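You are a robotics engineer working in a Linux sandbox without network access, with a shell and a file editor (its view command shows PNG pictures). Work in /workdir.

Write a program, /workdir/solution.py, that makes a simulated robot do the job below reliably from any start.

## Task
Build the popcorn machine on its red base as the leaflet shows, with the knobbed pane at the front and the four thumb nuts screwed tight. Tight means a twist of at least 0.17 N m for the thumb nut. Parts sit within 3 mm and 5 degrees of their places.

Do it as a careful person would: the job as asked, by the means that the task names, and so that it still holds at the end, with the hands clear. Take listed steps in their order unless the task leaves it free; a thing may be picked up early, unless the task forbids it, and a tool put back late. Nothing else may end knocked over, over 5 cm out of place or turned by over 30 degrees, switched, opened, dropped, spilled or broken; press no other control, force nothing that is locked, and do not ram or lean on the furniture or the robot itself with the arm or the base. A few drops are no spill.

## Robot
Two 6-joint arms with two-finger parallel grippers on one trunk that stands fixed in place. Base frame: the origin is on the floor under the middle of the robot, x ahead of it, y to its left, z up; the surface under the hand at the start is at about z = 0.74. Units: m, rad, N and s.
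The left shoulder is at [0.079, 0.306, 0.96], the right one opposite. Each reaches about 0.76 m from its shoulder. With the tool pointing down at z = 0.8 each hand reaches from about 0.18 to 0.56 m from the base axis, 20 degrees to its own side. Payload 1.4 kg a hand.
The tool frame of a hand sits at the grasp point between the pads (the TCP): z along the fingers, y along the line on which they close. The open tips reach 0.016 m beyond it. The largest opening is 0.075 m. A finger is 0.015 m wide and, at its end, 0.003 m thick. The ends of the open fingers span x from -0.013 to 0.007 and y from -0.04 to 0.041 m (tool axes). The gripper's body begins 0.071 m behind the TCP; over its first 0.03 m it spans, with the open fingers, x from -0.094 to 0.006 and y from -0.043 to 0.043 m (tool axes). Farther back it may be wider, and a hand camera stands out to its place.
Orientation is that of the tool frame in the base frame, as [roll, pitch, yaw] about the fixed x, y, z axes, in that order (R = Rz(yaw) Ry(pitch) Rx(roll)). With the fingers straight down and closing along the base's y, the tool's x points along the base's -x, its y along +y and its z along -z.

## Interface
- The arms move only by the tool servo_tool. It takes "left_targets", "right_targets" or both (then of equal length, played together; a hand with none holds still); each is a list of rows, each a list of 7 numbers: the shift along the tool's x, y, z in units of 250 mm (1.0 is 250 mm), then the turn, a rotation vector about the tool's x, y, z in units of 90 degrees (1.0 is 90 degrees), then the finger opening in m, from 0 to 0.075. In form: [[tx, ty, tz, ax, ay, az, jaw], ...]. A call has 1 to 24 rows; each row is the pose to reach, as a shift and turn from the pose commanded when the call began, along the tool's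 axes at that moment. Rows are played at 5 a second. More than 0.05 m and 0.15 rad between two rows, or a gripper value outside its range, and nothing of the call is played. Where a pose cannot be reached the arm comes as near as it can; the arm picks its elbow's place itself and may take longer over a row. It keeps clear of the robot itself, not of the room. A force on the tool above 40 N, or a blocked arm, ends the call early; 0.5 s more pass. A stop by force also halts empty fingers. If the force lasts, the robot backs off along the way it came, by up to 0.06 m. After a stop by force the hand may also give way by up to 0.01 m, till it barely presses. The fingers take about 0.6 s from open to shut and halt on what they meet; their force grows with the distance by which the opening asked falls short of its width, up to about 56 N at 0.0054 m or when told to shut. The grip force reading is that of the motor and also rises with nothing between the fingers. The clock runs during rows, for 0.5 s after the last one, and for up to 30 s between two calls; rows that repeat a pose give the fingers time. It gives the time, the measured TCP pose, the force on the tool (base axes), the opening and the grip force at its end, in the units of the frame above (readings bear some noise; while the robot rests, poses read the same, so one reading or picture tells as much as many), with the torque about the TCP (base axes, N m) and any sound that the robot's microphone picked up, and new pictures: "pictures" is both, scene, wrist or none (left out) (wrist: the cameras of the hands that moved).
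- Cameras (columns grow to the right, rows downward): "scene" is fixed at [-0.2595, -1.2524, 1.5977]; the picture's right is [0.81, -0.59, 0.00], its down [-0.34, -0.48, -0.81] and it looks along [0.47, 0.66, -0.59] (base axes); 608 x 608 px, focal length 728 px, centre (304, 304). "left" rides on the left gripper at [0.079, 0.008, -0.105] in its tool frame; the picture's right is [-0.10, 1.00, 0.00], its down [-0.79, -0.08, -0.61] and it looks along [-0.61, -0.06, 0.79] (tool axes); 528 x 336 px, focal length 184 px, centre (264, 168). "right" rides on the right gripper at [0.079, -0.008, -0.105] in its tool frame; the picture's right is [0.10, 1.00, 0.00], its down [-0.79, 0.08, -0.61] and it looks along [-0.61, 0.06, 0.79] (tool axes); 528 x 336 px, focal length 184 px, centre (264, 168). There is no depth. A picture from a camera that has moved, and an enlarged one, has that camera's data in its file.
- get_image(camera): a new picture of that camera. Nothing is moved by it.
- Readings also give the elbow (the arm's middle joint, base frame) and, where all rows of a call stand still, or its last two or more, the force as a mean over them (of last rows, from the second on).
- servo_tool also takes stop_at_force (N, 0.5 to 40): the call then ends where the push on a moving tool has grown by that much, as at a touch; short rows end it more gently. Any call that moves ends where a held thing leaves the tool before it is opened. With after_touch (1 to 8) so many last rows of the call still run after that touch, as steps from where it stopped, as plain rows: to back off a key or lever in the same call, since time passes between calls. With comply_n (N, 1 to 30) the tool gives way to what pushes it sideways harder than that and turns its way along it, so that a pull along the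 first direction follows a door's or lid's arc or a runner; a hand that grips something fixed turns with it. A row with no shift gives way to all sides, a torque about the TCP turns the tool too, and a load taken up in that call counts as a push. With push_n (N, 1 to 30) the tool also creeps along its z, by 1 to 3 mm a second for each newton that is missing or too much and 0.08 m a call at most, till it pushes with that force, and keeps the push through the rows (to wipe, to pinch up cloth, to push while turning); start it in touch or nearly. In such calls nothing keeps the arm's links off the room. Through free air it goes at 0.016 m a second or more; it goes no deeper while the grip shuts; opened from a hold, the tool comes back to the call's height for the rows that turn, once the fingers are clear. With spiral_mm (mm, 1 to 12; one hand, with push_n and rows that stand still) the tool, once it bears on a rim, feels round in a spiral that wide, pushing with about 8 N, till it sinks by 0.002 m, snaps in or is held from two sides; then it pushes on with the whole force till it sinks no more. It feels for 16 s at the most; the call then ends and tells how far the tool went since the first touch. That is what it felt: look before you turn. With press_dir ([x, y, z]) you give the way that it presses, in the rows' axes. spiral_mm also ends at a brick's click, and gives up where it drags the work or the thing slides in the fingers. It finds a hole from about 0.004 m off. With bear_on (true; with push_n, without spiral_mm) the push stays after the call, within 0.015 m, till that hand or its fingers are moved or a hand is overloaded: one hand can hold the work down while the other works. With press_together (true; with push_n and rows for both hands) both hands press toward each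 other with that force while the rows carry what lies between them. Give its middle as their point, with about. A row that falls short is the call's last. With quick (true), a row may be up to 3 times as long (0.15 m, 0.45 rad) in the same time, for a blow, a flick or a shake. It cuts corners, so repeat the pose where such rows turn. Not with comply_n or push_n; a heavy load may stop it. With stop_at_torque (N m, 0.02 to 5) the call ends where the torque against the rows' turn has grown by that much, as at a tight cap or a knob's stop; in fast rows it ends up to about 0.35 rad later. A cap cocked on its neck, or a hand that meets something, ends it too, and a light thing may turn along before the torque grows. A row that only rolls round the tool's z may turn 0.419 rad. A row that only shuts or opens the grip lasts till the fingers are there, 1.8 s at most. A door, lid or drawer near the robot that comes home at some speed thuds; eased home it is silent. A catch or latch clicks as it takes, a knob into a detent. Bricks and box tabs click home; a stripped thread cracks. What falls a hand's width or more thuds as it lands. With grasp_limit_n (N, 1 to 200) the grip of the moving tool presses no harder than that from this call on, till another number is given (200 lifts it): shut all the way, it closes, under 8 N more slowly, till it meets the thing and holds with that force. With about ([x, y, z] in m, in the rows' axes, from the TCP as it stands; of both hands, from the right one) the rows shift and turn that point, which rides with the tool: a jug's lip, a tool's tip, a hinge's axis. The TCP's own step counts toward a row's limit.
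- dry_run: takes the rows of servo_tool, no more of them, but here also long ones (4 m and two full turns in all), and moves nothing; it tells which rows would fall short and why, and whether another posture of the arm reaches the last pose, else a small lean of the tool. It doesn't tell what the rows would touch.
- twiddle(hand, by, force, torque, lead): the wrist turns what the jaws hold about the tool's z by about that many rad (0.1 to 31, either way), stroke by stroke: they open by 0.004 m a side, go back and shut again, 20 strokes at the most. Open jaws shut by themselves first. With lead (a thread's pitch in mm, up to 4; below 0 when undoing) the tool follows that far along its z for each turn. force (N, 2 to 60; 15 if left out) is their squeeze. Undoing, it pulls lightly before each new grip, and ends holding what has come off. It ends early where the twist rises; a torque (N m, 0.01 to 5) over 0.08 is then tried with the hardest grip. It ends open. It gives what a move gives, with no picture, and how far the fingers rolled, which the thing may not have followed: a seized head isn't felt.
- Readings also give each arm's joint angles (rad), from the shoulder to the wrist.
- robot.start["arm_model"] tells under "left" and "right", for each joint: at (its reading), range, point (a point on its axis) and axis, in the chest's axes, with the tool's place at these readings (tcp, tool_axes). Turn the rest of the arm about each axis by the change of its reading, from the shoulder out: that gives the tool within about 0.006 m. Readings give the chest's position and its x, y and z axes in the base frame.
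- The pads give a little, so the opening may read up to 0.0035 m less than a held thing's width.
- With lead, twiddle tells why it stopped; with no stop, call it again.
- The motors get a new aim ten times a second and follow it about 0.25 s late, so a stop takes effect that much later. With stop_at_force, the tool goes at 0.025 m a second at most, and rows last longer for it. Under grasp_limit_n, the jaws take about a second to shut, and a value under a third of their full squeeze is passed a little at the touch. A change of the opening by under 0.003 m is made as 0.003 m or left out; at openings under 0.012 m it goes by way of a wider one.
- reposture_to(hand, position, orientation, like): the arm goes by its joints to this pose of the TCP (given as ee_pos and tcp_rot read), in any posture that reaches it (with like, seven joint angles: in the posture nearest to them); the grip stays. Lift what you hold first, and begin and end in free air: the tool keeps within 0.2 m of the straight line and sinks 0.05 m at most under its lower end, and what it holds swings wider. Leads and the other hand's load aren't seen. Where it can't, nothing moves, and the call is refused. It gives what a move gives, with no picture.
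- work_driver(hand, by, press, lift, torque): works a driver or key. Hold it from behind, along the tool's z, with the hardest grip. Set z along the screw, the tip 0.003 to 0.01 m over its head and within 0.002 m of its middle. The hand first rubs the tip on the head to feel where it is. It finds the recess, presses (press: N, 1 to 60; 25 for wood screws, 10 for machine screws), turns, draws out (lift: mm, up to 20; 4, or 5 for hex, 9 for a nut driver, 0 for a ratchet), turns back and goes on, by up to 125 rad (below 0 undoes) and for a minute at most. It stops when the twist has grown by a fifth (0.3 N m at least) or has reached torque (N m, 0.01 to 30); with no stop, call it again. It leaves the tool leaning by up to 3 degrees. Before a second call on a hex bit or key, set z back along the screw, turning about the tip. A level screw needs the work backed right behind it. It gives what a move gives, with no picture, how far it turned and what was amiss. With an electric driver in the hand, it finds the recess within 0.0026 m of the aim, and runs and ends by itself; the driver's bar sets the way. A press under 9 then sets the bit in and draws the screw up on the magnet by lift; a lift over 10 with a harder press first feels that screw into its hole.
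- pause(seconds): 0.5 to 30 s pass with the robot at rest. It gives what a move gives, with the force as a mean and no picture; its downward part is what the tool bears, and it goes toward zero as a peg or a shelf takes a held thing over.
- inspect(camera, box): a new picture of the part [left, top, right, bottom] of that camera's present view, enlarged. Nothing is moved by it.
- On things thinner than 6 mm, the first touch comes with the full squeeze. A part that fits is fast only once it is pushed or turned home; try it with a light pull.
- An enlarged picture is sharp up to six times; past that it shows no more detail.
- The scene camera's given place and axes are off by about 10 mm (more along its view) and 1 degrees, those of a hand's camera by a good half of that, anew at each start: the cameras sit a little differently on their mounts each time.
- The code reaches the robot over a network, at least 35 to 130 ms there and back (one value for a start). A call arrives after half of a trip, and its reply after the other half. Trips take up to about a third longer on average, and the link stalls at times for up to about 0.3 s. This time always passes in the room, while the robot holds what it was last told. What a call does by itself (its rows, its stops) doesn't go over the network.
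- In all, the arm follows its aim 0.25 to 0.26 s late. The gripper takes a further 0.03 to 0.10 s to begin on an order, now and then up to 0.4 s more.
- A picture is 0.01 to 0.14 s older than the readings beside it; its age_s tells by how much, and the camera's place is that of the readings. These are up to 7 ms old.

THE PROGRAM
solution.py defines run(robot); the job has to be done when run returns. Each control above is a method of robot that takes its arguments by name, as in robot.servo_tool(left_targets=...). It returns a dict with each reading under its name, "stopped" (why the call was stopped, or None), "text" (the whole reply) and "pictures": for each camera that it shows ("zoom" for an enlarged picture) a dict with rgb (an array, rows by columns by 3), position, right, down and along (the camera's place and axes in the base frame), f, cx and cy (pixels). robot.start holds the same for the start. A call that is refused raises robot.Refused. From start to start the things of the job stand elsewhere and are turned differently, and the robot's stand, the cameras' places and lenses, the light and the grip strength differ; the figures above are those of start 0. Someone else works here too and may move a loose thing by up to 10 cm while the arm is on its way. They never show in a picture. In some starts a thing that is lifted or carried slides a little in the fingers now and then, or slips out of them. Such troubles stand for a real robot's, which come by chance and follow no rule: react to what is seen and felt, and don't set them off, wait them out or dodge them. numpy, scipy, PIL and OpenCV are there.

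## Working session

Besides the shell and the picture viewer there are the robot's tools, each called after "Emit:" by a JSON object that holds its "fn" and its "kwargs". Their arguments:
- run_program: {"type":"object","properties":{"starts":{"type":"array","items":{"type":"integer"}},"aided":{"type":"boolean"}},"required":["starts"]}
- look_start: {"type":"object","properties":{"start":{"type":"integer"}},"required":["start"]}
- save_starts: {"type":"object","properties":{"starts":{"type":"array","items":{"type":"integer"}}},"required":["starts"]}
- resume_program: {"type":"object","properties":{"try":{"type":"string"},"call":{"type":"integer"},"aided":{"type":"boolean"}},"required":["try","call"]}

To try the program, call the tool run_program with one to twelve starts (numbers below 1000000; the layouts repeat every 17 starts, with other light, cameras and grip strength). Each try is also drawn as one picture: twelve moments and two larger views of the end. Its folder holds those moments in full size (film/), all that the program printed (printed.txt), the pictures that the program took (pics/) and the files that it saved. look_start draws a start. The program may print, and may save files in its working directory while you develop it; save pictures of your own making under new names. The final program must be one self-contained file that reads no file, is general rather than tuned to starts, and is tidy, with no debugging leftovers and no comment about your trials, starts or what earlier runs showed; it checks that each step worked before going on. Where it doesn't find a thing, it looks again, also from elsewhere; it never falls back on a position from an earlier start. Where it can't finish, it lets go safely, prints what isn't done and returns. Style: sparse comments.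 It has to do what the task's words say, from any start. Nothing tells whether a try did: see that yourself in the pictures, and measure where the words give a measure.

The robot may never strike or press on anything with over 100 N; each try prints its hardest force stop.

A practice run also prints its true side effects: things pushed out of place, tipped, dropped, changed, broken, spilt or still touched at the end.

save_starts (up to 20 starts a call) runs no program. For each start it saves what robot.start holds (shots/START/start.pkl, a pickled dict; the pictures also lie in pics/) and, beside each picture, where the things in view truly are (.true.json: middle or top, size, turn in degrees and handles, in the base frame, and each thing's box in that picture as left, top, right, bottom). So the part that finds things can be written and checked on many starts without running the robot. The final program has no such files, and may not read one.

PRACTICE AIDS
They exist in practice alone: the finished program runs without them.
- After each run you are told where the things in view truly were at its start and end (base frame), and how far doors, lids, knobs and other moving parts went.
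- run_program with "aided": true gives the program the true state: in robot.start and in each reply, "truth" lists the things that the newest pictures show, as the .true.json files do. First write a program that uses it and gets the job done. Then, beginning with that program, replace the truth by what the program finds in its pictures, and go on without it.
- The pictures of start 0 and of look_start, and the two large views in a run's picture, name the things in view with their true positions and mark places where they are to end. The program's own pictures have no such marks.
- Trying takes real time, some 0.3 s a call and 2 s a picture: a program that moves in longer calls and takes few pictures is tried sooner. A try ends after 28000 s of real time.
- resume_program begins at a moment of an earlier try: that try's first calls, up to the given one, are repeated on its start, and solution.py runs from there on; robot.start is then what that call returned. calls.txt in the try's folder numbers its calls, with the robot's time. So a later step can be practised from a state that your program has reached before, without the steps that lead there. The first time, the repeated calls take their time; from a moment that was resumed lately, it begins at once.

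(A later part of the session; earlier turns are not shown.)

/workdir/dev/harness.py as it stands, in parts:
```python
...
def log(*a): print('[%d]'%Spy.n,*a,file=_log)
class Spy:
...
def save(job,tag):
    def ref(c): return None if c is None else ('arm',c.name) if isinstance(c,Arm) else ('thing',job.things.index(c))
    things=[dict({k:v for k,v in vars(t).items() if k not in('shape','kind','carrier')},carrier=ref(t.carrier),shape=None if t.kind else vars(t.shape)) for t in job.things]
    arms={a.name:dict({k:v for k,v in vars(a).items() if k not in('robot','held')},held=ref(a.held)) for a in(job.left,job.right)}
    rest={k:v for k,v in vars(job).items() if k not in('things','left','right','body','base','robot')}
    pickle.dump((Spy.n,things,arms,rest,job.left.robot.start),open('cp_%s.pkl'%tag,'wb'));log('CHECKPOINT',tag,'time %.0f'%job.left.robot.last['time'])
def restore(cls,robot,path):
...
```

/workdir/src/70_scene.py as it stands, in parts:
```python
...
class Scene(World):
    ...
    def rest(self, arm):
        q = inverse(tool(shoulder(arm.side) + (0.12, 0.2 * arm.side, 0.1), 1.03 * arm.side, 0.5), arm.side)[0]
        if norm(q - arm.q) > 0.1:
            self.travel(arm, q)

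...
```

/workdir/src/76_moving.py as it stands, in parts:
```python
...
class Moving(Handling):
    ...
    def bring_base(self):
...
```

```bash
cd /workdir && cat src/74_handling.py src/76_moving.py src/78_assembly.py
```

```text
# ---------------------------------------------------------------- looking, picking up and putting down

STEADY = np.array([0.0015] * 3 + [0.004] * 3)
NUDGED = np.array([0.006, 0.006, 0.002, 0.006, 0.006, 0.08])
GRIPPED = np.array([0.004, 0.0015, 0.004, 0.04, 0.12, 0.04])
LIFT, BACK = 0.04, 0.055


def up(height):
    return pose(np.asarray(height)[..., None] * Z)


def spun(angle):
    return upright((0, 0, 0), angle)


def turned(T, period):
    """All poses that are as good as T for a shape with this symmetry."""
    return T @ spun(np.arange(0, 2 * PI - 1e-6, period or PI / 12))


def covariance(T, spread, origin):
    """Spreads along the axes of T and about its origin, as the covariance of a pose at another origin."""
    R = np.kron(np.eye(2), T[:3, :3])
    R[:3, 3:] = np.cross(T[:3, :3].T, origin - T[:3, 3]).T
    return R @ np.diag(np.square(spread)) @ R.T


def cheapest(costs, count):
    return np.unravel_index(np.argsort(costs, None)[:min(count, np.isfinite(costs).sum())], costs.shape)


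def taking(T, grips):
    at = T @ grips
    return np.stack([at @ up(-BACK), at @ up(-BACK / 2), at, up(LIFT) @ at], -3)


def giving(T, grips, depth):
    at = T @ grips
    return np.stack([up(depth + 0.02) @ at, up(depth / 2) @ at, at, at @ up(-0.035)], -3)


class Handling(Scene):
    """Looks at single parts, picks them up and lets them go."""

    def measure(self, thing, pictures, spread, reach=30, least=0.4):
        """Move the thing's estimate to where the pictures show it; False if they do not."""
        views, prior = [(thing.shape, picture, self.screens(picture, thing)) for picture in pictures], thing.pose()
        spread = np.diag(np.square(spread)) if np.ndim(spread) == 1 else spread
        T, score, _ = fit(views, prior, spread / 9, reach // 2)
        for step in [np.zeros(6), *self.random.multivariate_normal(np.zeros(6), spread, 4)]:
            other, better, _ = fit(views, nudge(prior, step), spread, reach)
            if better > score + 0.03:
                T, score = other, better
            if score > 0.6:
                break
        seen(thing, views, T, prior, score)
        if score < least or colour_match(views[0], T) < 0.3:
            return False
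        thing.put(T, thing.carrier)
        return True

    def look(self, arm, thing, spread=NUDGED):
        return self.measure(thing, [arm.close_up(thing.points(0.012))], spread, 50)

    def look_at_held(self, arm, holder, pictures=None, scale=1.0):
        thing = holder.held
        spread = covariance(holder.pose(), GRIPPED * scale + (arm is not holder) * STEADY * 2, thing.pose()[:3, 3])
        return self.measure(thing, pictures or [arm.close_up(thing.points(0.008))], spread, 40, 0.3)

    def view(self, arm, target, distance=0.24):
        """Take the camera to where it looks down on a place."""
        draw = self.random.uniform
        pitch = draw(-0.4, 0.7, 600)
        T = viewpoints(arm, target, draw(0.9, 1.25, 600) * distance, bearing(arm, target) + draw(-1, 1, 600), pitch, draw(-0.8, 0.8, 600))
        q = arm.joints(T)[0]
        best = cheapest(self.effort(arm, T[:, None]) + 0.4 * norm(q - arm.q, axis=1) + pitch, 60)[0]
        best = best[self.clearance(arm, q[best], arm.jaw) > 0.025]
        if not len(best):
            raise Trouble('no view for the %s arm' % arm.name)
        self.travel(arm, q[best[0]])

    def effort(self, arm, tools):
        """How awkward each run of tool poses is; infinite if out of reach."""
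        q, room = arm.joints(tools)
        room = room.min(-1)
        return np.where(room > 0.03, 0.05 / room.clip(0.01) + 0.08 * (q[..., 4:] ** 2).sum(-1).mean(-1), np.inf)

    def crowding(self, arm, tools, jaw, skip=(), extra=()):
        """A cost for each run of tool poses that passes close to things; infinite if the hand would touch."""
        q, least = arm.joints(tools)[0], np.zeros(0)
        if len(q):
            least = self.clearance(arm, q.reshape(-1, 6), jaw, skip, partner=False, extra=extra).reshape(q.shape[:-1]).min(-1)
        return np.where(least > 0.0002, 0.001 / (least.clip(0) + 0.002), np.inf)

    def grasp(self, arm, thing, grip):
        """Close the hand on a thing, with the tool at this pose in the thing's frame."""
        kind, holder = thing.kind, thing.carrier if isinstance(thing.carrier, Arm) else None
        arm.jaw = kind.opening
        self.travel(arm, arm.joints(thing.pose() @ grip @ up(-BACK))[0])
        for back, spread in ((BACK, NUDGED), (0.008, 2 * STEADY)):
            arm.reach(thing.pose() @ grip @ up(-back), 0.004)
            before = thing.pose()
            if not (self.look_at_held(arm, holder) if holder else self.look(arm, thing, spread)):
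                arm.line(before @ grip @ up(-BACK))
                raise Lost(thing)
            if norm(diff(thing.pose() @ grip, before @ grip)[:3]) > 0.003:
                arm.reach(thing.pose() @ grip @ up(-back), 0.004)
        arm.reach(thing.pose() @ grip, 0.002)
        arm.grip(0, 6, grasp_limit_n=kind.squeeze)
        if not -0.0036 < arm.gap - kind.width < 0.004 or arm.gap < 0.0008:
            arm.grip(kind.opening)
            arm.line(arm.pose() @ up(-BACK))
            raise Lost(thing)
        local = inv(arm.pose()) @ thing.pose()
        local[1, 3] -= (local @ grip)[1, 3]
        thing.carrier, thing.local, arm.held = arm, local, thing

    def pick(self, arm, thing, grip):
        self.grasp(arm, thing, grip)
        arm.reach(up(LIFT) @ arm.pose(), 0.005)
        if not self.look_at_held(arm, arm):
            log('not seen in hand')

    def let_go(self, arm, carrier=None):
        thing = arm.held
        if thing.carrier is arm:
            thing.put(thing.pose(), carrier)
        arm.held, arm.sag = None, 0 * arm.sag
        arm.send([arm.q] * 4, arm.gap + 0.01)
        arm.line(arm.pose() @ up(-0.035))

    def set_down(self, arm, T):
        thing = arm.held
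        self.travel(arm, arm.joints(up(LIFT) @ T @ inv(thing.local))[0])
        arm.reach(up(0.01) @ T @ inv(thing.local), 0.003)
        arm.line(up(-0.002) @ T @ inv(thing.local), 0.004, force=-1.5 * Z, at=thing.local[:3, 3])
        self.let_go(arm)
        thing.put(upright((*thing.pose()[:2, 3], T[2, 3]), yaw_of(thing.pose())))


# ---------------------------------------------------------------- bringing things within reach

TRAIL = 0.19


def hand_gap(first, second, jaw):
    """Least distance between the left hand at each first pose and the right hand at each second pose."""
    left, right = hand_balls(jaw, 1), hand_balls(jaw, -1)
    a, b = apply(first, left[:, :3]), apply(second, right[:, :3])
    return np.array([(norm(points[:, None] - b[:, None], axis=-1) - left[:, 3:] - right[:, 3]).min((1, 2)) for points in a])


class Moving(Handling):
    """Chooses grips, passes parts from hand to hand and draws heavy things nearer."""

    def take_costs(self, arm, thing, wanted=0.0):
        """For each grip, the cost of taking the thing from where it is."""
        kind = thing.kind
        runs = taking(thing.pose(), kind.grips)
        costs = self.effort(arm, runs) + kind.costs
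        usable = np.isfinite(costs + wanted)
        costs[usable] += self.crowding(arm, runs[usable, :3], kind.opening, [thing] * (thing is self.base))
        return costs

    def give_costs(self, thing, goals, depth, wanted=0.0):
        """For each grip, the cost of fitting the thing with the right hand, and the best of the goals."""
        kind = thing.kind
        runs = giving(self.base.pose() @ goals[:, None], kind.grips, depth)
        rough = self.effort(self.right, runs) + kind.costs
        costs = np.full(rough.shape, np.inf)
        best = cheapest(rough + wanted, 160)
        for k in set(best[0]):
            mine = best[1][best[0] == k]
            ghost, jaw = Thing(thing.name, thing.shape, goals[k], self.base), kind.width + 0.01
            costs[k, mine] = rough[k, mine] + np.maximum(self.crowding(self.right, runs[k, mine, :2], jaw, [thing]),
                                                         self.crowding(self.right, runs[k, mine, 2:], jaw, [thing], [ghost]))
        return costs.min(0), goals[costs.argmin(0)]

    def fetch(self, thing, goals, depth):
        """Get the thing into the right hand, held so that it can be fitted; gives the goal to use."""
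        kind, right = thing.kind, self.right
        for _ in range(3):
            take = self.take_costs(right, thing)
            give, goal = self.give_costs(thing, goals, depth, take)
            k = (take + give).argmin()
            log('direct', thing.name, (take + give)[k].round(2))
            if (take + give)[k] < (1.6 if kind.passable else np.inf):
                self.rest(self.left)
                self.pick(right, thing, kind.grips[k])
                return goal[k]
            ideal, ideal_goal = self.give_costs(thing, goals, depth)
            plan = kind.passable and self.plan_pass(thing, ideal)
            if plan and plan[0] < (take + give)[k] + 1.0:
                self.hand_over(thing, *plan[1:])
                return ideal_goal[plan[3]]
            if np.isfinite((take + give)[k]):
                self.rest(self.left)
                self.pick(right, thing, kind.grips[k])
                return goal[k]
            self.relay(thing, ideal)
        raise Trouble('the %s could not be brought within reach' % thing.name)

    def plan_pass(self, thing, give):
        """Cost, meeting pose and both grips for passing a thing from the left hand to the right."""
        kind, take = thing.kind, self.take_costs(self.left, thing)
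        (firsts,), (seconds,) = cheapest(take, 24), cheapest(give, 24)
        if not len(firsts) or not len(seconds):
            return None
        x, y, z, yaw = grid((0.3, 0.36, 0.42), (-0.04, 0.02, 0.08), (0.17, 0.21, 0.25), degrees(0, 345, 15))
        meetings = upright(np.c_[x, y, self.table + z], yaw)
        apart = np.min([hand_gap(kind.grips[firsts] @ up(-a), kind.grips[seconds] @ up(-b), kind.opening)
                        for a, b in ((0, 0), (0.035, 0), (0, BACK / 2), (0, BACK))], 0)
        left = self.effort(self.left, taking(meetings[:, None], kind.grips[firsts])[..., 1:3, :, :]) + take[firsts]
        right = self.effort(self.right, taking(meetings[:, None], kind.grips[seconds])[..., (0, 2), :, :]) + give[seconds]
        costs = left[:, :, None] + right[:, None] + np.where(apart > 0.008, 0.01 / apart.clip(0.001), np.inf)
        for m, i, j in zip(*cheapest(costs, 400)):
            runs = taking(meetings[m], kind.grips[[firsts[i], seconds[j]]])[:, (0, 2)]
            q, other = self.left.joints(runs[0])[0], self.right.joints(runs[1])[0]
            balls = [arm_balls(angles, side, kind.opening) for angles, side in ((q[1], 1), (other[1], -1))]
            if ((norm(balls[0][0][:, None] - balls[1][0], axis=-1) - balls[0][1][:, None] - balls[1][1]).min() > 0.006
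                    and self.clearance(self.left, q, kind.opening, load=(thing, inv(kind.grips[firsts[i]])), partner=False)[1] > 0.03
                    and self.clearance(self.right, other, kind.opening, [thing], partner=False).min() > 0.03):
                log('pass', costs[m, i, j].round(2), apart[i, j].round(3), meetings[m][:3, 3] * 1000, kind.grips[firsts[i]][:3, 3] * 1000, kind.grips[seconds[j]][:3, 3] * 1000)
                return costs[m, i, j], meetings[m], firsts[i], seconds[j]
        return None

    def hand_over(self, thing, meeting, first, second):
        left, right = self.left, self.right
        self.rest(right)
        self.pick(left, thing, thing.kind.grips[first])
        self.travel(left, left.joints(meeting @ inv(thing.local))[0])
        left.reach(meeting @ inv(thing.local), 0.005)
        self.look_at_held(left, left)
        self.grasp(right, thing, thing.kind.grips[second])
        self.let_go(left)
        self.rest(left)
        if not self.look_at_held(right, right):
            log('not seen in hand')

    def free_spots(self, thing, keep_off=()):
        """Upright poses at which the thing could stand on the table, and the room round each."""
        hull = thing.shape.hull
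        radius = norm(hull[:, :2], axis=1).max()
        points = grid(np.arange(self.table_edge + radius + 0.01, 0.6, 0.025), np.arange(-0.6, 0.2, 0.025), [self.table + 0.01]).T
        room = np.min([other.distance(points) for other in (*self.things, *keep_off) if other is not thing], 0) - radius
        return pose(points - 0.01 * Z)[room > 0.012], room[room > 0.012]

    def relay(self, thing, give=None, keep_off=()):
        """Set the thing down where it is out of the way and the right hand can take it well."""
        kind, plans = thing.kind, []
        spots, room = self.free_spots(thing, keep_off)
        order = np.argsort(norm(spots[:, :2, 3] - (0.38, -0.3), axis=1) + 0.002 / room)[:25]
        spots = (spots[order, None] @ spun(degrees(0, 330, 30))).reshape(-1, 4, 4)
        (seconds,) = cheapest(kind.costs if give is None else give, 30)
        onward = self.effort(self.right, taking(spots[:, None], kind.grips[seconds])).min(1) + np.repeat(0.005 / room[order], 12)
        for arm in (self.right, self.left):
            take = self.take_costs(arm, thing)
            (firsts,) = cheapest(take, 12)
            runs = taking(spots[:, None], kind.grips[firsts])
            costs = self.effort(arm, runs) + take[firsts] + onward[:, None]
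            best = cheapest(costs, 40)
            costs = costs[best] + self.crowding(arm, runs[best], kind.opening, [thing])
            plans += [(cost, arm, kind.grips[firsts[k]], spots[s]) for cost, s, k in zip(costs, *best) if np.isfinite(cost)]
        if not plans:
            raise Trouble('no way was found to move the %s' % thing.name)
        _, arm, grip, spot = min(plans, key=lambda plan: plan[0])
        log('relay', thing.name, arm.name, spot[:3, 3] * 1000)
        self.rest(self.other(arm))
        self.pick(arm, thing, grip)
        self.set_down(arm, spot)

    def misplacement(self, T):
        """How far a pose of the base is from those at which the right arm can do all the work; under 1 will do."""
        offset = T[..., :2, 3] - shoulder(-1)[:2]
        askew = abs(wrap(yaw_of(T) - np.arctan2(offset[..., 1], offset[..., 0]), PI))
        return np.max([abs(askew - 0.79) / 0.2, abs(norm(offset, axis=-1) - 0.345) / 0.05,
                       (self.table_edge + 0.115 - T[..., 0, 3]) / 0.045], 0)

    def plan_drag(self, count=4000, steps=24):
        """A grip on the base, and the poses through which it trails behind the hand."""
        base, arm, draw = self.base, self.right, self.random.uniform
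        riders = [thing for thing in self.things if thing is base or thing.carrier is base]
        take = self.take_costs(arm, base)
        if not np.isfinite(take).any():
            raise Trouble('the base is out of reach')
        chosen = self.random.choice(cheapest(take, 12)[0], count)
        grips = base.kind.grips[chosen]
        hitch = grips[:, :3, 3] * (1, 1, 0)
        length, swing = draw(0.03, 0.32, count), np.linspace(draw(-1.7, 1.7, count), draw(-1.7, 1.7, count), steps).T
        yaw = yaw_of(base.pose()) + np.c_[0 * length, np.cumsum(np.sin(swing), 1) * length[:, None] / steps / TRAIL]
        way = yaw[:, :-1] + np.arctan2(hitch[:, 1], hitch[:, 0])[:, None] + swing
        walked = np.cumsum(np.dstack([np.cos(way), np.sin(way), 0 * way]), 1) * length[:, None, None] / steps
        hand = apply(base.pose(), hitch)[:, None] + np.concatenate([0 * walked[:, :1], walked], 1)
        paths = upright(hand, yaw) @ pose(-hitch)[:, None]
        costs = self.misplacement(paths[:, -1]) + length + 0.2 * (swing ** 2).mean(1) + 0.5 * take[chosen]
        (best,) = cheapest(costs, 150)
        paths, grips, costs = paths[best], grips[best], costs[best]
        costs += 0.5 * self.effort(arm, paths[:, ::3] @ grips[:, None]) + 20 * (self.table_edge + 0.07 - paths[..., 0, 3].min(1)).clip(0)
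        loose = [thing for thing in self.things if thing.name in ('nut', 'cup')]
        gaps = {thing: self.footprint_gap(paths, thing) for thing in self.things if thing not in riders}
        for thing, gap in gaps.items():
            costs += 0.25 * (gap < 0.025) if thing in loose else (0.025 - gap[:]).clip(0) * 30 + 3 * (gap < min(0.004, self.footprint_gap(paths[:1, :1], thing)[0] - 0.001))
        (best,) = cheapest(costs, 25)
        runs = paths[best, ::4] @ grips[best, None]
        costs = costs[best] + 0.5 * self.crowding(arm, runs, 0.008, riders + loose)
        if not np.isfinite(costs).any():
            raise Trouble('no way was found to draw the base nearer')
        k = best[costs.argmin()]
        log('drag plan', costs.min().round(2), paths[k, -1][:3, 3] * 1000, self.misplacement(paths[k, -1]), [(t.name, (g[k] * 1000).round()) for t, g in gaps.items() if g[k] < 0.03])
        return grips[k], paths[k], [thing for thing in loose if gaps[thing][k] < 0.025]

    def footprint_gap(self, paths, thing):
        """For each path of the base, how near it comes to the thing, seen from above."""
        points = np.unique((thing.points()[::6, :2] / 0.004).round(), axis=0) * 0.004
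        local = abs(apply(inv(paths[:, ::2]), np.c_[points, 0 * points[:, 0]])[..., :2]) - (0.098, 0.089)
        return (norm(local.clip(0), axis=-1) + local.max(-1).clip(None, 0)).min((1, 2))

    def drag(self, grip, path):
        """Pinch the wall of a socket, take part of the weight and draw the base along."""
        arm, base, at = self.right, self.base, 0.012 * Z
        self.grasp(arm, base, grip)
        tools = up(0.002) @ path @ inv(path[0]) @ arm.pose()
        along = np.r_[0, np.cumsum(norm(np.diff(tools[:, :3, 3], axis=0), axis=1))]
        pull, done = np.zeros(3), 0
        for stroke in range(int(along[-1] / 0.015) + 8):
            done += norm(tools[done:done + 12, :2, 3] - arm.pose()[:2, 3], axis=1).argmin()
            twist = diff(arm.pose(), tools[done])[5]
            log('drag', done, pull, (diff(arm.pose(), tools[done]) * 1000), arm.gap)
            if along[-1] - along[done] < 0.004 or abs(twist) > 0.2 or arm.gap < 0.004:
                break
            pull = arm.force(at) * (1, 1, 0)
            pull = pull * min(1, 17 / (norm(pull) + 1e-6)) + Z * min(4 + 3 * stroke, 9)
            ahead = np.searchsorted(along, along[done] + 0.022).clip(0, len(along) - 1)
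            if not arm.steer(between(tools[done], tools[ahead], 5), pull, at):
                break
        arm.steer([arm.pose()] * 4, pull * np.linspace(0.75, 0, 4)[:, None], at)
        T = base.pose()
        self.let_go(arm)
        base.put(upright((*T[:2, 3], path[0, 2, 3]), yaw_of(T)))

    def bring_base(self):
        for _ in range(6):
            if self.misplacement(self.base.pose()) < 1:
                return
            grip, path, in_the_way = self.plan_drag()
            for thing in in_the_way:
                self.relay(thing, keep_off=[Thing('way', Shape().block(230, 210, -50, 0), T) for T in path[::4]])
            self.drag(grip, path)
            self.view(self.right, self.base.pose()[:3, 3], 0.28)
            if not self.look(self.right, self.base, 2 * NUDGED):
                raise Lost(self.base)
            log('base', self.base.pose()[:3, 3] * 1000, self.misplacement(self.base.pose()), diff(self.base.pose(), path[-1]) * 1000)
        raise Trouble('the base could not be drawn nearer')


# ---------------------------------------------------------------- fitting the parts

class Job(Moving):
    def sight(self, arm, focus):
        """Measure the base and the held part in the same pictures."""
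        pictures = [arm.close_up(np.r_[self.base.points(0.01), arm.held.points(0.005)]), arm.close_up(focus)]
        if not self.measure(self.base, pictures, STEADY):
            raise Lost(self.base)
        self.look_at_held(arm, arm, pictures, 0.7)

    def hover(self, arm, wanted, tolerance=0.001):
        """Bring the held part to a pose on the base, by sight."""
        thing = arm.held
        for _ in range(4):
            arm.reach(self.base.pose() @ wanted @ inv(thing.local), 0.004)
            self.sight(arm, apply(thing.pose(), grid((-.025, .025), (-.025, .025), (-.015, .015)).T))
            if not thing.shape.period:
                thing.local = thing.local @ upright((0, 0, 0), yaw_of(inv(thing.pose()) @ self.base.pose() @ wanted))
            miss = diff(inv(self.base.pose()) @ thing.pose(), wanted)
            log('hover', miss * 1000)
            if norm(miss * (1, 1, 0.4, 0.05, 0.05, 0.05)) < tolerance:
                break

    def seat(self, arm, goal, depth):
        thing = arm.held
        self.travel(arm, arm.joints(self.base.pose() @ up(depth + 0.02) @ goal @ inv(thing.local))[0])
        self.hover(arm, up(depth + 0.015) @ goal, 0.003)
        for attempt in range(4):
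            self.hover(arm, up(depth + 0.004) @ goal)
            home, at = self.base.pose() @ goal @ inv(thing.local), thing.local[:3, 3]
            arm.line(up(-0.001) @ home, 0.004)
            for strength in (1, 2, 3):
                log('down', diff(inv(self.base.pose()) @ thing.pose(), goal) * 1000, arm.force(at))
                angles = np.arange(16) * PI / 4
                force = np.c_[np.cos(angles), np.sin(angles), 0 * angles] * strength * np.r_[np.ones(13), .6, .3, 0][:, None] - Z * (2 + strength)
                arm.steer([home] * 16, force, at)
                height = (inv(goal) @ inv(self.base.pose()) @ thing.pose())[2, 3]
                log('pressed', diff(inv(self.base.pose()) @ thing.pose(), goal) * 1000, arm.force(at))
                if height < 0.0015:
                    return
        raise Trouble('the %s did not go in' % thing.name)

    def install(self, name, at, depth):
        thing, arm = self.named(name)[0], self.right
        goal = self.fetch(thing, turned(pose(np.array(at) * MM), thing.shape.period), depth * MM)
        self.seat(arm, goal, depth * MM)
        self.let_go(arm, self.base)
        self.look(arm, self.base, STEADY)
        self.look(arm, thing, STEADY)
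        log('placed', name, diff(thing.local, goal) * 1000)
```

```bash
cd /workdir && cat build.sh dev/harness.py dev/load.py dev/fake.py dev/m.py dev/w_five.py dev/t21.py dev/t22.py dev/util.py; ls runs; ls runs/020_start7 | head -30; nproc; free -g
```

```text
#!/bin/bash
# ./build.sh [wrapper.py] : concatenates src (and the development harness and a wrapper) into solution.py
cd /workdir; cat src/*.py > solution.py
if [ -n "$1" ]; then cat dev/harness.py dev/$1 >> solution.py; fi
python -m py_compile solution.py && wc -l < solution.py


# ================================================================ development harness (not part of the program)
import pickle,os,time,sys,traceback
np.set_printoptions(precision=1,suppress=True,linewidth=220)
_log=open('log.txt','w',buffering=1)
def log(*a): print('[%d]'%Spy.n,*a,file=_log)
class Spy:
    n=0
    def __init__(s,r): s.r=r;s.start=r.start;s.Refused=r.Refused;s.last=r.start
    def __getattr__(s,name):
        def call(**kw):
            Spy.n+=1
            try: out=getattr(s.r,name)(**kw)
            except s.Refused as e: log('REFUSED',name,e);raise
            odd={k:v for k,v in out.items() if v is not None and not k.startswith(('left_','right_','chest')) and 'joints allow' not in k and 'it has an f' not in k+str(v) and k not in('text','time','pictures','truth') and k not in('camera','stops so far') and not k.startswith('stopped in')}
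            if odd: log('  !',name,str(odd)[:300])
            if 'right_ee_pos' in out: s.last=out
            return out
        return call
os.makedirs('fits',exist_ok=True);FITS=dict(on=True,k=0)
def seen(thing,views,T,prior,score):
    FITS['k']+=1;name='%04d_%d'%(Spy.n,FITS['k']);ims=[]
    log('   fit',name,thing.name,'%.2f'%score,'%.2f'%colour_match(views[0],T),diff(T,prior)*1000)
    if not FITS['on']: return
    for shape,p,screens in views:
        im=p.rgb.copy()
        for u,v in edge_points(shape,T,p,screens,6)[1]: cv2.circle(im,(int(u*16),int(v*16)),9,(0,255,255),-1,cv2.LINE_AA,4)
        ims.append(im[::-1,::-1,::-1])
    cv2.imwrite('fits/%s.jpg'%name,np.hstack(ims))
    pickle.dump((thing.name,T,prior,score,[(p.rgb,p.f,p.centre,p.T,p.tool,p.jaw,p.arm.grey,[(s.solids,s.opaque,T,g) for s,T,g in sc]) for _,p,sc in views]),open('fits/%s.pkl'%name,'wb'))
def save(job,tag):
    def ref(c): return None if c is None else ('arm',c.name) if isinstance(c,Arm) else ('thing',job.things.index(c))
    things=[dict({k:v for k,v in vars(t).items() if k not in('shape','kind','carrier')},carrier=ref(t.carrier),shape=None if t.kind else vars(t.shape)) for t in job.things]
    arms={a.name:dict({k:v for k,v in vars(a).items() if k not in('robot','held')},held=ref(a.held)) for a in(job.left,job.right)}
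    rest={k:v for k,v in vars(job).items() if k not in('things','left','right','body','base','robot')}
    pickle.dump((Spy.n,things,arms,rest,job.left.robot.start),open('cp_%s.pkl'%tag,'wb'));log('CHECKPOINT',tag,'time %.0f'%job.left.robot.last['time'])
def restore(cls,robot,path):
    n,things,arms,rest,start=pickle.load(open(path,'rb'));Spy.n=n;robot.start=start;job=cls(robot);vars(job).update(rest)
    for d in things:
        t=Thing(d['name'],None,None);vars(t).update(d);job.things.append(t)
        if d['shape'] is None: t.kind=KINDS[t.name];t.shape=t.kind.shape
        else: t.kind=None;t.shape=Shape();vars(t.shape).update(d['shape'])
    def deref(c): return c and(getattr(job,c[1]) if c[0]=='arm' else job.things[c[1]])
    for t in job.things: t.carrier=deref(t.carrier)
    for k,d in arms.items(): a=getattr(job,k);vars(a).update(d);a.held=deref(a.held)
    job.base=job.named('base')[0];return job
import glob,sys,pickle
sys.path.insert(0,'/workdir/dev')
for _f in sorted(glob.glob('/workdir/src/*.py')): exec(compile(open(_f).read(),_f,'exec'))
np.set_printoptions(precision=3,suppress=True,linewidth=200)
from util import mont
import inspect as _insp
def defaults(f): return {k:v.default for k,v in _insp.signature(f).parameters.items() if v.default is not _insp._empty and not isinstance(v.default,bool)}
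def draw(views,T,z=1,gamma=1):
    shape,pic,screens=views
    im=cv2.resize(np.uint8((pic.rgb/255.)**gamma*255),None,fx=z,fy=z,interpolation=cv2.INTER_CUBIC)
    for u,v in edge_points(shape,T,pic,screens,5)[1]: cv2.circle(im,(int(((u+.5)*z-.5)*16),int(((v+.5)*z-.5)*16)),9,(0,255,255),-1,cv2.LINE_AA,4)
    return im
def fitdims(make,par,obs,R=(8,5,3,3),free=None,sd=3.):
    """obs: [T, [(kwargs,picture,screens)], spread]"""
    par=dict(par);keys=free or list(par);T0=[o[0].copy() for o in obs];n=len(keys)
    for reach in R:
        B=[];cache={}
        for m,(T,views,spread) in enumerate(obs):
            for kw,p,sc in views:
                key=str(kw)
                if key not in cache: cache[key]=[make(**kw,**par)]+[make(**kw,**{**par,k:par[k]+.1}) for k in keys]
                sh,*alt=cache[key];pts,px,nr=edge_points(sh,T,p,sc,3)
                if not len(pts): continue
                eye=apply(inv(T),p.T[:3,3]);S=sh.segments(eye);L=apply(inv(T),pts);D=S[:,1]-S[:,0]
                t=np.clip(((L[:,None]-S[:,0])*D).sum(2)/((D*D).sum(1)+1e-18),0,1);i=norm(S[:,0]+t[...,None]*D-L[:,None],axis=2).argmin(1);t=t[np.arange(len(i)),i][:,None]
                J=np.zeros((len(pts),n+6*len(obs)));J[:,n+6*m:n+6*m+6]=edge_jacobian(p,T,pts,nr)
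                for k,a in enumerate(alt):
                    A=a.segments(eye)[i];J[:,k]=((p.project(apply(T,A[:,0]+t*(A[:,1]-A[:,0])))-px)*nr).sum(1)/.1
                B.append((J,*edge_candidates(p,px,nr,reach+2)))
        J,C,Q=map(np.concatenate,zip(*B));d=np.zeros(J.shape[1])
        P=np.diag(np.concatenate([[sd]*n]+[o[2] for o in obs])**-2.);e=np.concatenate([[0]*n]+[diff(a,o[0]) for a,o in zip(T0,obs)])
        for sig in np.geomspace(reach/2,max(reach/6,.6),10):
            r,w=soft_match(C-(J@d)[:,None],Q,sig);H=J.T@(J*w[:,None])+P;d+=np.linalg.solve(H,J.T@(w*r)+P@(e-d))
        for k,key in enumerate(keys): par[key]+=d[k]
        for m,o in enumerate(obs): o[0]=nudge(o[0],d[n+6*m:n+6*m+6])
    s=np.sqrt(np.diag(np.linalg.inv(H)))
    print(', '.join('%s=%.2f(%.2f)'%(k,par[k],x) for k,x in zip(keys,s)))
    return par
exec(open('/workdir/dev/load.py').read())
import time,types
def log(*a): pass
def fakejob(path='/workdir/runs/013_start7/cp_learn.pkl',cls=None):
    n,things,arms,rest,start=pickle.load(open(path,'rb'));robot=types.SimpleNamespace(start=start);job=(cls or Job)(robot);vars(job).update(rest)
    for d in things:
        t=Thing(d['name'],None,None);vars(t).update(d);job.things.append(t)
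        if d['shape'] is None: t.kind=KINDS[t.name];t.shape=t.kind.shape
        else: t.kind=None;t.shape=Shape();vars(t.shape).update(d['shape'])
    def deref(c): return c and(getattr(job,c[1]) if c[0]=='arm' else job.things[c[1]])
    for t in job.things: t.carrier=deref(t.carrier)
    for k,d in arms.items(): a=getattr(job,k);vars(a).update(d);a.held=deref(a.held)
    job.base=job.named('base')[0];return job
from lay import layout
NAMES={'popcorn machine base':'base','steel pan':'pan','heater ring':'heater','popping pot':'pot','brass stirrer':'stirrer','popping pot lid':'lid','corner post':'post','serving pane':'knobbed pane','machine roof':'roof','popcorn sign':'sign','kernel cup':'cup'}
def fakeworld(k):
    job=fakejob();job.things=[];job.table=.74
    for a in(job.left,job.right): a.offset=a.offset*0
    for t in layout(k):
        n=NAMES.get(t['name'],t['name']);c=t['centre'];yaw=np.radians(t['yaw'])
        if n=='sign':
            R=upright((c[0],c[1],.74),yaw)
            for (name,rack,_,slots),T in zip(RACKS,(R,upright((c[0]+.1,c[1]+.155,.74),yaw))):
                job.things.append(Thing(name,rack,T))
                for kind,at in slots: job.add(kind,T@pose(np.array(at)*MM))
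            job.table_edge=c[0]-.138
        elif n in KINDS and 'pane' not in n and n!='post': job.add(n,upright((c[0],c[1],.74+KINDS[n].floor+.002*(n=='roof')),yaw))
    job.base=job.named('base')[0];return job
import sys,glob,cv2
sys.path.insert(0,'/workdir/dev')
from util import mont
run=glob.glob('/workdir/runs/%s*'%sys.argv[1])[0];ims=[];labels=[]
for k in sys.argv[2:]:
    f=sorted(glob.glob(run+'/fits/*_%s.jpg'%k))[0];im=cv2.imread(f)[...,::-1]
    for i in range(im.shape[1]//528): ims.append(im[:,528*i:528*i+528]);labels.append(f.split('/')[-1][:-4])
mont(ims,3,'x',labels)
def run(robot):
    robot=Spy(robot);job=restore(Job,robot,'/workdir/runs/013_start7/cp_learn.pkl');FITS['on']=True
    for name,z,d in (('pan',-4,58.5),('heater',-1.5,56),('pot',20.5,34),('stirrer',23.5,31),('lid',64.5,4)):
        job.install(name,(0,0,z),d);save(job,name)
exec(open('/workdir/dev/fake.py').read())
from lay import layout
def log(*a): print('   ',*a)
np.set_printoptions(precision=1)
job=fakejob('/workdir/runs/020_start7/cp_lid.pkl')
t=time.time();job.plan_drag();print(time.time()-t)
g,path,way=job.plan_drag();job.base.put(path[-1])
print(g[:3,3]*1000,np.degrees(yaw_of(path[[0,-1]])),[t.name for t in way])
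for name,at,yaw,depth in [('post',(*s,-27),0,27) for s in SOCKETS[:1]]+[('knobbed pane',(0,-65,0),0,130),('narrow pane',(80,0,0),PI/2,130),('wide pane',(0,65,0),0,130),('roof',(0,0,130),0,17),('sign',(0,-10,143),0,15),('nut',(80,65,138),0,9),('cup',(0,36,123),0,15)]:
    for thing in job.named(name):
        t=time.time();goals=turned(upright(np.array(at)*MM,yaw),thing.shape.period)
        take=job.take_costs(job.right,thing);give,_=job.give_costs(thing,goals,depth*MM,take);ideal,_=job.give_costs(thing,goals,depth*MM)
        print(name,thing.pose()[:2,3]*1000,'take %.2f direct %.2f ideal %.2f left %.2f'%(take.min(),(take+give).min(),ideal.min(),job.take_costs(job.left,thing).min()))
        if thing.kind.passable: job.plan_pass(thing,ideal)
        print('   t %.1f'%(time.time()-t))
exec(open('/workdir/dev/fake.py').read())
np.set_printoptions(precision=1)
seen=set()
for k in range(17):
    job=fakeworld(k);out=[]
    for name,z,d in (('pan',-4,58.5),('heater',-1.5,56),('pot',20.5,34),('stirrer',23.5,31),('lid',64.5,4)):
        thing=job.named(name)[0];goals=turned(pose((0,0,z*MM)),thing.shape.period)
        take=job.take_costs(job.right,thing);give,goal=job.give_costs(thing,goals,d*MM,take);out.append('%s %.1f/%.1f'%(name,take.min(),(take+give).min()))
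        thing.carrier,thing.local=job.base,goals[0]
    try:
        if job.misplacement(job.base.pose())>=1:
            g,path,way=job.plan_drag();job.base.put(path[-1]);out.append('drag %.0f mis %.1f'%(norm(path[-1,:3,3]-path[0,:3,3])*1000,job.misplacement(path[-1])))
    except Trouble as e: out.append(str(e))
    thing=job.named('roof')[0];goals=turned(pose((0,0,.13)),thing.shape.period)
    take=job.take_costs(job.right,thing);give,goal=job.give_costs(thing,goals,17*MM,take);out.append('roof %.1f/%.1f'%(take.min(),(take+give).min()))
    print(k,' '.join(out))
    key=tuple(job.named('sign')[0].pose()[:2,3].round(2))
    if key in seen: continue
    seen.add(key);out=[]
    for name in('post','narrow pane','wide pane','knobbed pane','sign'):
        for thing in sorted(job.named(name),key=lambda t:t.pose()[0,3]):
            out.append('%s R%.1f L%.1f'%(name[:4],job.take_costs(job.right,thing).min(),job.take_costs(job.left,thing).min()));job.things.remove(thing)
    print('     ',np.array(key)*100,' | '.join(out))
import cv2,numpy as np,pickle,glob
def mont(ims,cols,name,labels=None,size=None):
    ims=[np.ascontiguousarray(i) for i in ims]
    if size: ims=[cv2.resize(i,size,interpolation=cv2.INTER_AREA) for i in ims]
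    h=max(i.shape[0] for i in ims);w=max(i.shape[1] for i in ims)
    rows=(len(ims)+cols-1)//cols;M=np.zeros((rows*h,cols*w,3),np.uint8)
    for k,i in enumerate(ims):
        y,x=k//cols*h,k%cols*w;M[y:y+i.shape[0],x:x+i.shape[1]]=i
        if labels: cv2.putText(M,str(labels[k]),(x+4,y+16),0,0.5,(255,255,0),1,cv2.LINE_AA)
    cv2.imwrite('/workdir/tmp/'+name+'.png',M[:,:,::-1])
002_start6
003_start6
004_start0
004_start12
005_start6
005_start8
006_start6
007_start3
008_start3
009_start7
010_start13
011_start0
012_start1
012_start10
012_start13
012_start16
012_start3
012_start7
013_start7
014_start7
015_start7
016_start7
017_start7
018_start7
019_start7
020_start7
calls.txt
cp_heater.pkl
cp_lid.pkl
cp_pan.pkl
cp_pot.pkl
cp_stirrer.pkl
film
film.png
fits
log.txt
pics
printed.txt
solution.py
2
               total        used        free      shared  buff/cache   available
Mem:               3           0           3           0           0           3
Swap:              0           0           0
```

View /workdir/runs/020_start7/film.png

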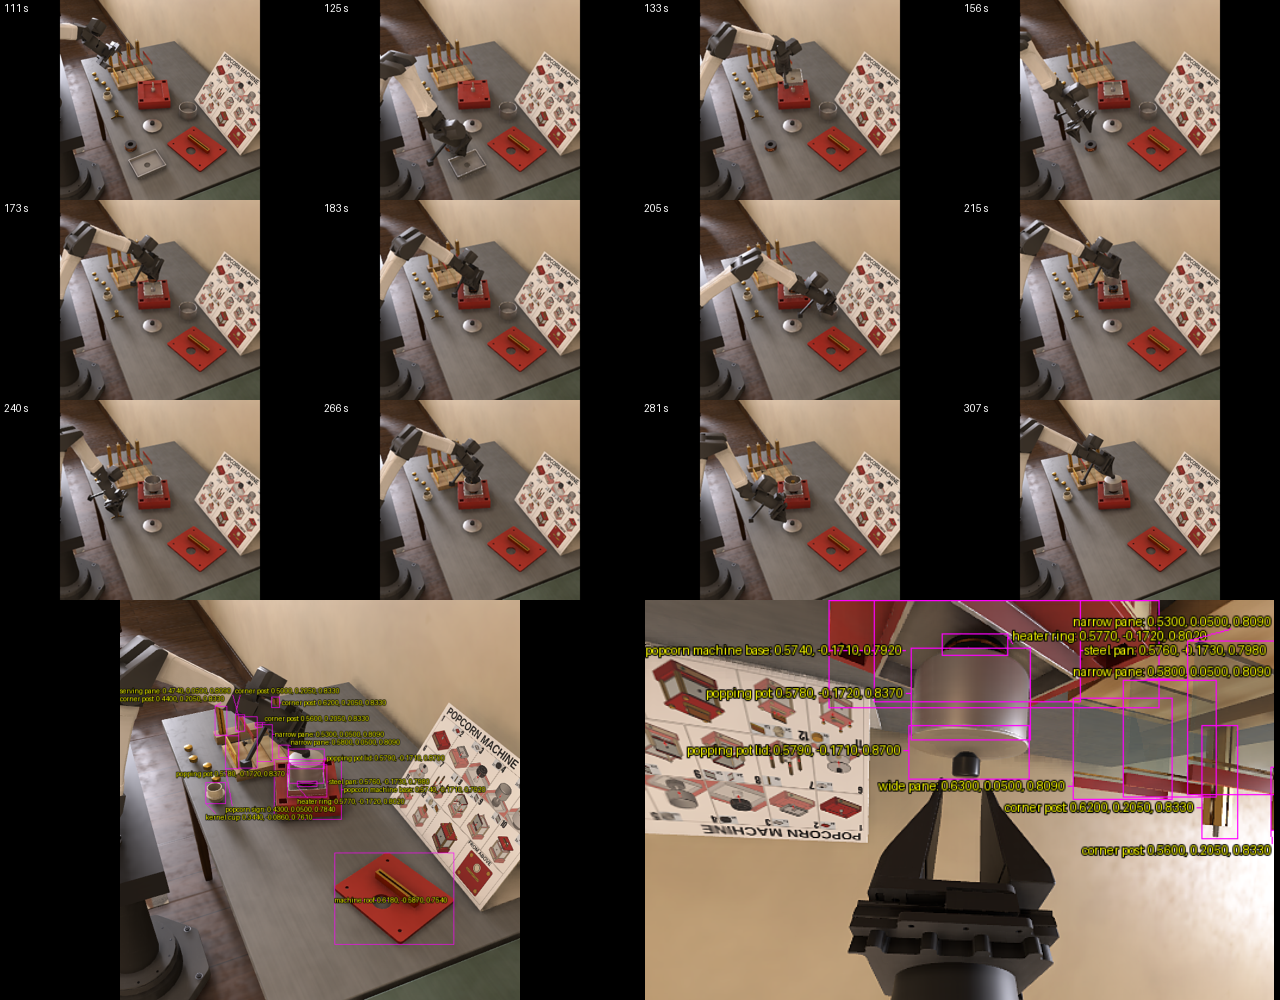

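```bash
cd /workdir && tail -90 runs/020_start7/log.txt | cut -c1-200; ls shots/7 shots/7/pics; python dev/lay.py 2>/dev/null | head -5
```

```text
[136] hover [ 1.7 -1.2  0.5 -7.4  2.   0. ]
[139]    fit 0139_19 ['base'] 0.84 [ 0.2 -0.1  0.1  0.   0.8 -1.5]
[139]    fit 0139_20 ['heater'] 0.71 [ 0.   0.1 -0.   0.1 -0.1 -0.2]
[139] hover [ 0.  -0.7  0.3 -4.3 -2.1 -0. ]
[140] down [ 0.2  0.3  2.7  0.2  0.4 -1. ] [ 2.8  1.2 -4.2]
[141] pressed [ 0.2 -0.2  1.8  5.8 -2.1  1.2] [ 1.6  0.9 -5.7]
[141] down [ 0.2 -0.2  1.8  5.8 -2.1  1.2] [ 1.6  0.9 -5.7]
[142] pressed [ 1.9  0.6  1.6 -1.8 -1.8 -2. ] [ 0.8  0.6 -5.4]
[142] down [ 1.9  0.6  1.6 -1.8 -1.8 -2. ] [ 0.8  0.6 -5.4]
[143] pressed [ 0.5 -0.2  0.9 11.5 -8.8 -3.5] [ 0.9  1.2 -7.1]
[146]    fit 0146_21 ['base'] 0.70 [-0.1 -1.   1.   1.1 -2.8  0.6]
[147]    fit 0147_22 ['heater'] 0.60 [ 0.7 -0.2  1.9 -8.8  8.3 -0.2]
[147] placed heater [  0.5   0.6   2.8   6.7 -19.8  -3.6]
[147] CHECKPOINT heater time 194
[147] direct pot 0.72 120
[149]    fit 0149_23 ['pot'] 0.69 [-0.2 -0.1 -0.  -2.7  2.3  1.8]
[151]    fit 0151_24 ['pot'] 0.69 [-0.6 -0.5 -0.1 -2.   2.4  0.1]
[158]    fit 0158_25 ['pot'] 0.69 [  5.4  -1.4   1.2  11.5 -10.3 -18.4]
[162]    fit 0162_26 ['base'] 0.85 [ 0.9  1.3  0.8 -0.8  0.8  0.7]
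[162]    fit 0162_27 ['pot'] 0.88 [-0.1 -0.1 -0.  -1.1  3.2 -0.2]
[162] hover [ 2.7  1.3  1.   5.2 -9.1  0. ]
[165]    fit 0165_28 ['base'] 0.87 [-0.4  0.6 -0.8 -0.3 -0.   0.5]
[165]    fit 0165_29 ['pot'] 0.89 [ 0.  -0.  -0.1 -0.7  0.3 -0.3]
[165] hover [-2.6 -0.1  1.5  4.7  4.6 -0. ]
[169]    fit 0169_30 ['base'] 0.79 [ 0.4 -1.9 -0.7  1.  -0.  -2.5]
[169]    fit 0169_31 ['pot'] 0.88 [-0.1 -0.1 -0.  -0.4  0.1  0.3]
[169] hover [-1.  -1.8  0.8  0.4 -1.1  0. ]
[172]    fit 0172_32 ['base'] 0.79 [ 0.3  0.3  0.3 -0.1 -0.1 -0.6]
[172]    fit 0172_33 ['pot'] 0.89 [ 0.   0.  -0.  -0.4 -0.   0. ]
[172] hover [ 1.4 -0.2 -1.5 -2.7 -3.3 -0. ]
[175]    fit 0175_34 ['base'] 0.78 [-0.2  0.8  1.  -1.2  0.4  1.1]
[175]    fit 0175_35 ['pot'] 0.88 [ 0.   0.   0.2 -0.1 -1.   0.1]
[175] hover [ 1.1  0.  -1.1  0.5  0.5 -0. ]
[178]    fit 0178_36 ['base'] 0.84 [-0.  -0.2 -0.4 -0.3 -0.8 -0.2]
[178]    fit 0178_37 ['pot'] 0.88 [ 0.   0.  -0.2 -1.1  0.7  0. ]
[178] hover [ 0.9 -0.1 -0.8 -2.5 -2.5  0. ]
[179] down [-0.3  0.9  3.   2.6  3.8 -3.5] [ 3.3  1.9 -4.1]
[180] pressed [ 2.5  1.7  1.4  5.7 -1.1  0.2] [ 2.3  1.2 -6.2]
[183]    fit 0183_38 ['base'] 0.74 [-0.2 -1.5 -0.2  0.8 -1.9 -1. ]
[184]    fit 0184_39 ['pot'] 0.67 [ -1.    2.2   0.9 -20.6  19.8  -0.2]
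[184] placed pot [  0.8   0.    2.3  -6.1 -27.2   0.1]
[184] CHECKPOINT pot time 230
[184] direct stirrer 0.64 47
[186]    fit 0186_40 ['stirrer'] 0.62 [ 3.2  2.6 -0.5  3.5 -0.2 -8.8]
[191]    fit 0191_41 ['stirrer'] 0.59 [-0.1  0.4  0.8  1.7 -1.4 -0.9]
[195]    fit 0195_42 ['stirrer'] 0.59 [  -1.2    0.7   -0.2  -21.3   34.4 -136.6]
[200]    fit 0200_43 ['base'] 0.75 [-0.8  2.7 -1.6  1.   4.4  3. ]
[200]    fit 0200_44 ['stirrer'] 0.54 [-0.5  0.  -0.2  4.6 27.5 10.5]
[200] hover [  1.2  -1.4   1.  -24.   -6.9  11.6]
[204]    fit 0204_45 ['base'] 0.86 [ 0.7 -2.1  1.3  1.1 -1.5 -1.7]
[204]    fit 0204_46 ['stirrer'] 0.60 [  2.1   1.    0.1  28.1 -34.8   9.2]
[204] hover [-3.2 -0.8 -4.4 16.2 33.2 11.8]
[207]    fit 0207_47 ['base'] 0.78 [-1.1  0.3 -1.1 -1.8 -2.9  1.5]
[207]    fit 0207_48 ['stirrer'] 0.53 [ -1.8  -0.8  -0.1 -16.7  33.3  10.5]
[207] hover [  0.6  -0.4   3.8 -26.1 -21.5  10.8]
[211]    fit 0211_49 ['base'] 0.88 [0.8 0.8 1.5 0.4 2.1 0.6]
[211]    fit 0211_50 ['stirrer'] 0.49 [-0.8 -0.1  0.3 -1.  34.6 -4.2]
[211] hover [  1.7  -1.9  -1.  -28.5 -11.7  -5. ]
[214]    fit 0214_51 ['base'] 0.88 [ 0.2 -0.3 -0.2 -1.3  2.1 -2.4]
[214]    fit 0214_52 ['stirrer'] 0.49 [  0.6   0.2  -0.1   6.5 -14.8  -2.7]
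[214] hover [-0.   0.5  1.  18.8 11.8 -0.7]
[215] down [ 0.1  0.1  5.   2.6  2.9 -0.7] [ 2.4  0.8 -4.5]
[216] pressed [ 1.   0.1  2.5  2.3 -1.8 -0.6] [ 1.6  0.7 -6.2]
[216] down [ 1.   0.1  2.5  2.3 -1.8 -0.6] [ 1.6  0.7 -6.2]
[217] pressed [ 0.  -0.6  2.6 -1.5 -4.9  2.5] [ 1.8  1.  -6.9]
[217] down [ 0.  -0.6  2.6 -1.5 -4.9  2.5] [ 1.8  1.  -6.9]
[218] pressed [ 0.6  0.1  1.1  0.9 -3.1 -0.4] [ 1.3  0.8 -7.6]
[221]    fit 0221_53 ['base'] 0.80 [-0.4 -0.8  0.1 -0.9  0.1 -1.7]
[222]    fit 0222_54 ['stirrer'] 0.77 [ 1.8  1.2  1.7 -2.2  1.2  0. ]
[222] placed stirrer [-1.1  1.4  2.7  0.5 -5.5 -0.4]
[222] CHECKPOINT stirrer time 276
[222] direct lid 0.7 120
[224]    fit 0224_55 ['lid'] 0.72 [ -0.6   2.2   2.8  -7.7 -18.4   7.6]
[226]    fit 0226_56 ['lid'] 0.68 [ 0.5  0.3 -1.3  0.6 -4.6  0.1]
[233]    fit 0233_57 ['lid'] 0.56 [ 0.7  0.   0.5 -2.  -6.   3. ]
[237]    fit 0237_58 ['base'] 0.87 [ 0.4  0.8 -0.8  0.1 -0.1  1.3]
[237]    fit 0237_59 ['lid'] 0.61 [-1.5 -0.5  0.3 -1.1  4.2  0.3]
[237] hover [1.1 0.  4.1 2.7 1.6 0. ]
[240]    fit 0240_60 ['base'] 0.90 [ 0.   0.  -0.3 -0.6 -1.4 -0.1]
[240]    fit 0240_61 ['lid'] 0.63 [-0.6 -0.2  0.1 -0.   1.5  0.5]
[240] hover [ 1.2 -0.8  0.8 -4.8 -6.1  0. ]
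[243]    fit 0243_62 ['base'] 0.89 [ 0.1 -0.1  0.2  0.7 -0.5 -0.9]
[243]    fit 0243_63 ['lid'] 0.66 [-0.1 -0.   0.  -0.2  0.3  1.1]
[243] hover [ 0.5 -0.1 -0.3 -0.9 -1.   0. ]
[244] down [-0.4  1.7  5.5  8.8  6.6 -1.7] [ 4.   1.  -4.6]
[245] pressed [  0.6  -1.9   0.8   3.8 -12.    0.4] [ 2.4  1.1 -6.1]
[248]    fit 0248_64 ['base'] 0.92 [-0.3 -0.2  0.6 -0.8 -1.8 -1.3]
[249]    fit 0249_65 ['lid'] 0.50 [ 2.6  0.3  0.5 -7.2 -7.1  0.2]
[249] placed lid [ -0.5   0.4   1.2  13.  -16.4   0.5]
[249] CHECKPOINT lid time 307
shots/7:
pics
start.pkl

shots/7/pics:
000_left.json
000_left.png
000_left.true.json
000_right.json
000_right.png
000_right.true.json
000_scene.json
000_scene.png
000_scene.true.json
```

```bash
cd /workdir && cat > dev/w_a.py <<'EOF'
def run(robot):
    robot=Spy(robot);job=restore(Job,robot,'/workdir/runs/020_start7/cp_lid.pkl');FITS['on']=True
    try:
        job.rest(job.left)
        job.bring_base();save(job,'drag')
    except Exception: log(traceback.format_exc())
EOF
./build.sh w_a.py; head -5 runs/020_start7/calls.txt; tail -3 runs/020_start7/calls.txt
```

```text
1730
1 0.8 s reposture_to
2 3.6 s servo_tool
3 4.3 s reposture_to
4 7.3 s servo_tool
5 10.3 s servo_tool
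247 307.0 s servo_tool
248 307.0 s inspect
249 307.2 s inspect
```

Emit:
{"fn": "resume_program", "kwargs": {"try": "020_start7", "call": 249}}

```text
start 7: the program ran to its end; ended at 345 s after 27 calls; force stops 0; side effects: none; picture: runs/021_start7/film.png
truly, at the start (base frame, m): popcorn machine base middle [0.574, -0.171, 0.792], turned -108.0 degrees; steel pan middle [0.383, -0.592, 0.75], turned 5.0 degrees; heater ring middle [0.351, -0.47, 0.751], turned -53.0 degrees; popping pot middle [0.685, -0.371, 0.764], turned -122.0 degrees; brass stirrer middle [0.353, -0.232, 0.757], turned 79.0 degrees; popping pot lid middle [0.488, -0.381, 0.755], turned -95.0 degrees; corner post middle [0.44, 0.205, 0.833], turned -90.0 degrees; corner post middle [0.5, 0.205, 0.833], turned -90.0 degrees; corner post middle [0.56, 0.205, 0.833], turned -90.0 degrees; corner post middle [0.62, 0.205, 0.833], turned -90.0 degrees; wide pane middle [0.63, 0.05, 0.809], turned -90.0 degrees; narrow pane middle [0.58, 0.05, 0.809], turned -90.0 degrees; narrow pane middle [0.53, 0.05, 0.809], turned -90.0 degrees; serving pane middle [0.474, 0.05, 0.809], turned -90.0 degrees; machine roof middle [0.618, -0.587, 0.754], turned 108.0 degrees; popcorn sign middle [0.43, 0.05, 0.784], turned -90.0 degrees
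truly, at the end (base frame, m): popcorn machine base middle [0.418, -0.23, 0.792], turned -125.0 degrees; steel pan middle [0.419, -0.232, 0.798], turned 55.0 degrees; heater ring middle [0.421, -0.232, 0.802], turned 16.0 degrees; popping pot middle [0.421, -0.231, 0.837], turned -136.0 degrees; popping pot lid middle [0.426, -0.23, 0.874], turned -87.0 degrees; corner post middle [0.5, 0.205, 0.833], turned -90.0 degrees; corner post middle [0.56, 0.205, 0.833], turned -90.0 degrees; corner post middle [0.62, 0.205, 0.833], turned -90.0 degrees; wide pane middle [0.63, 0.05, 0.809], turned -90.0 degrees; narrow pane middle [0.58, 0.05, 0.809], turned -90.0 degrees; narrow pane middle [0.53, 0.05, 0.809], turned -90.0 degrees; serving pane middle [0.474, 0.05, 0.809], turned -90.0 degrees; machine roof middle [0.618, -0.587, 0.754], turned 108.0 degrees; popcorn sign middle [0.43, 0.05, 0.784], turned -90.0 degrees; kernel cup middle [0.344, -0.086, 0.761], turned 116.0 degrees; thumb nut middle [0.326, 0.19, 0.748], turned -125.0 degrees
```

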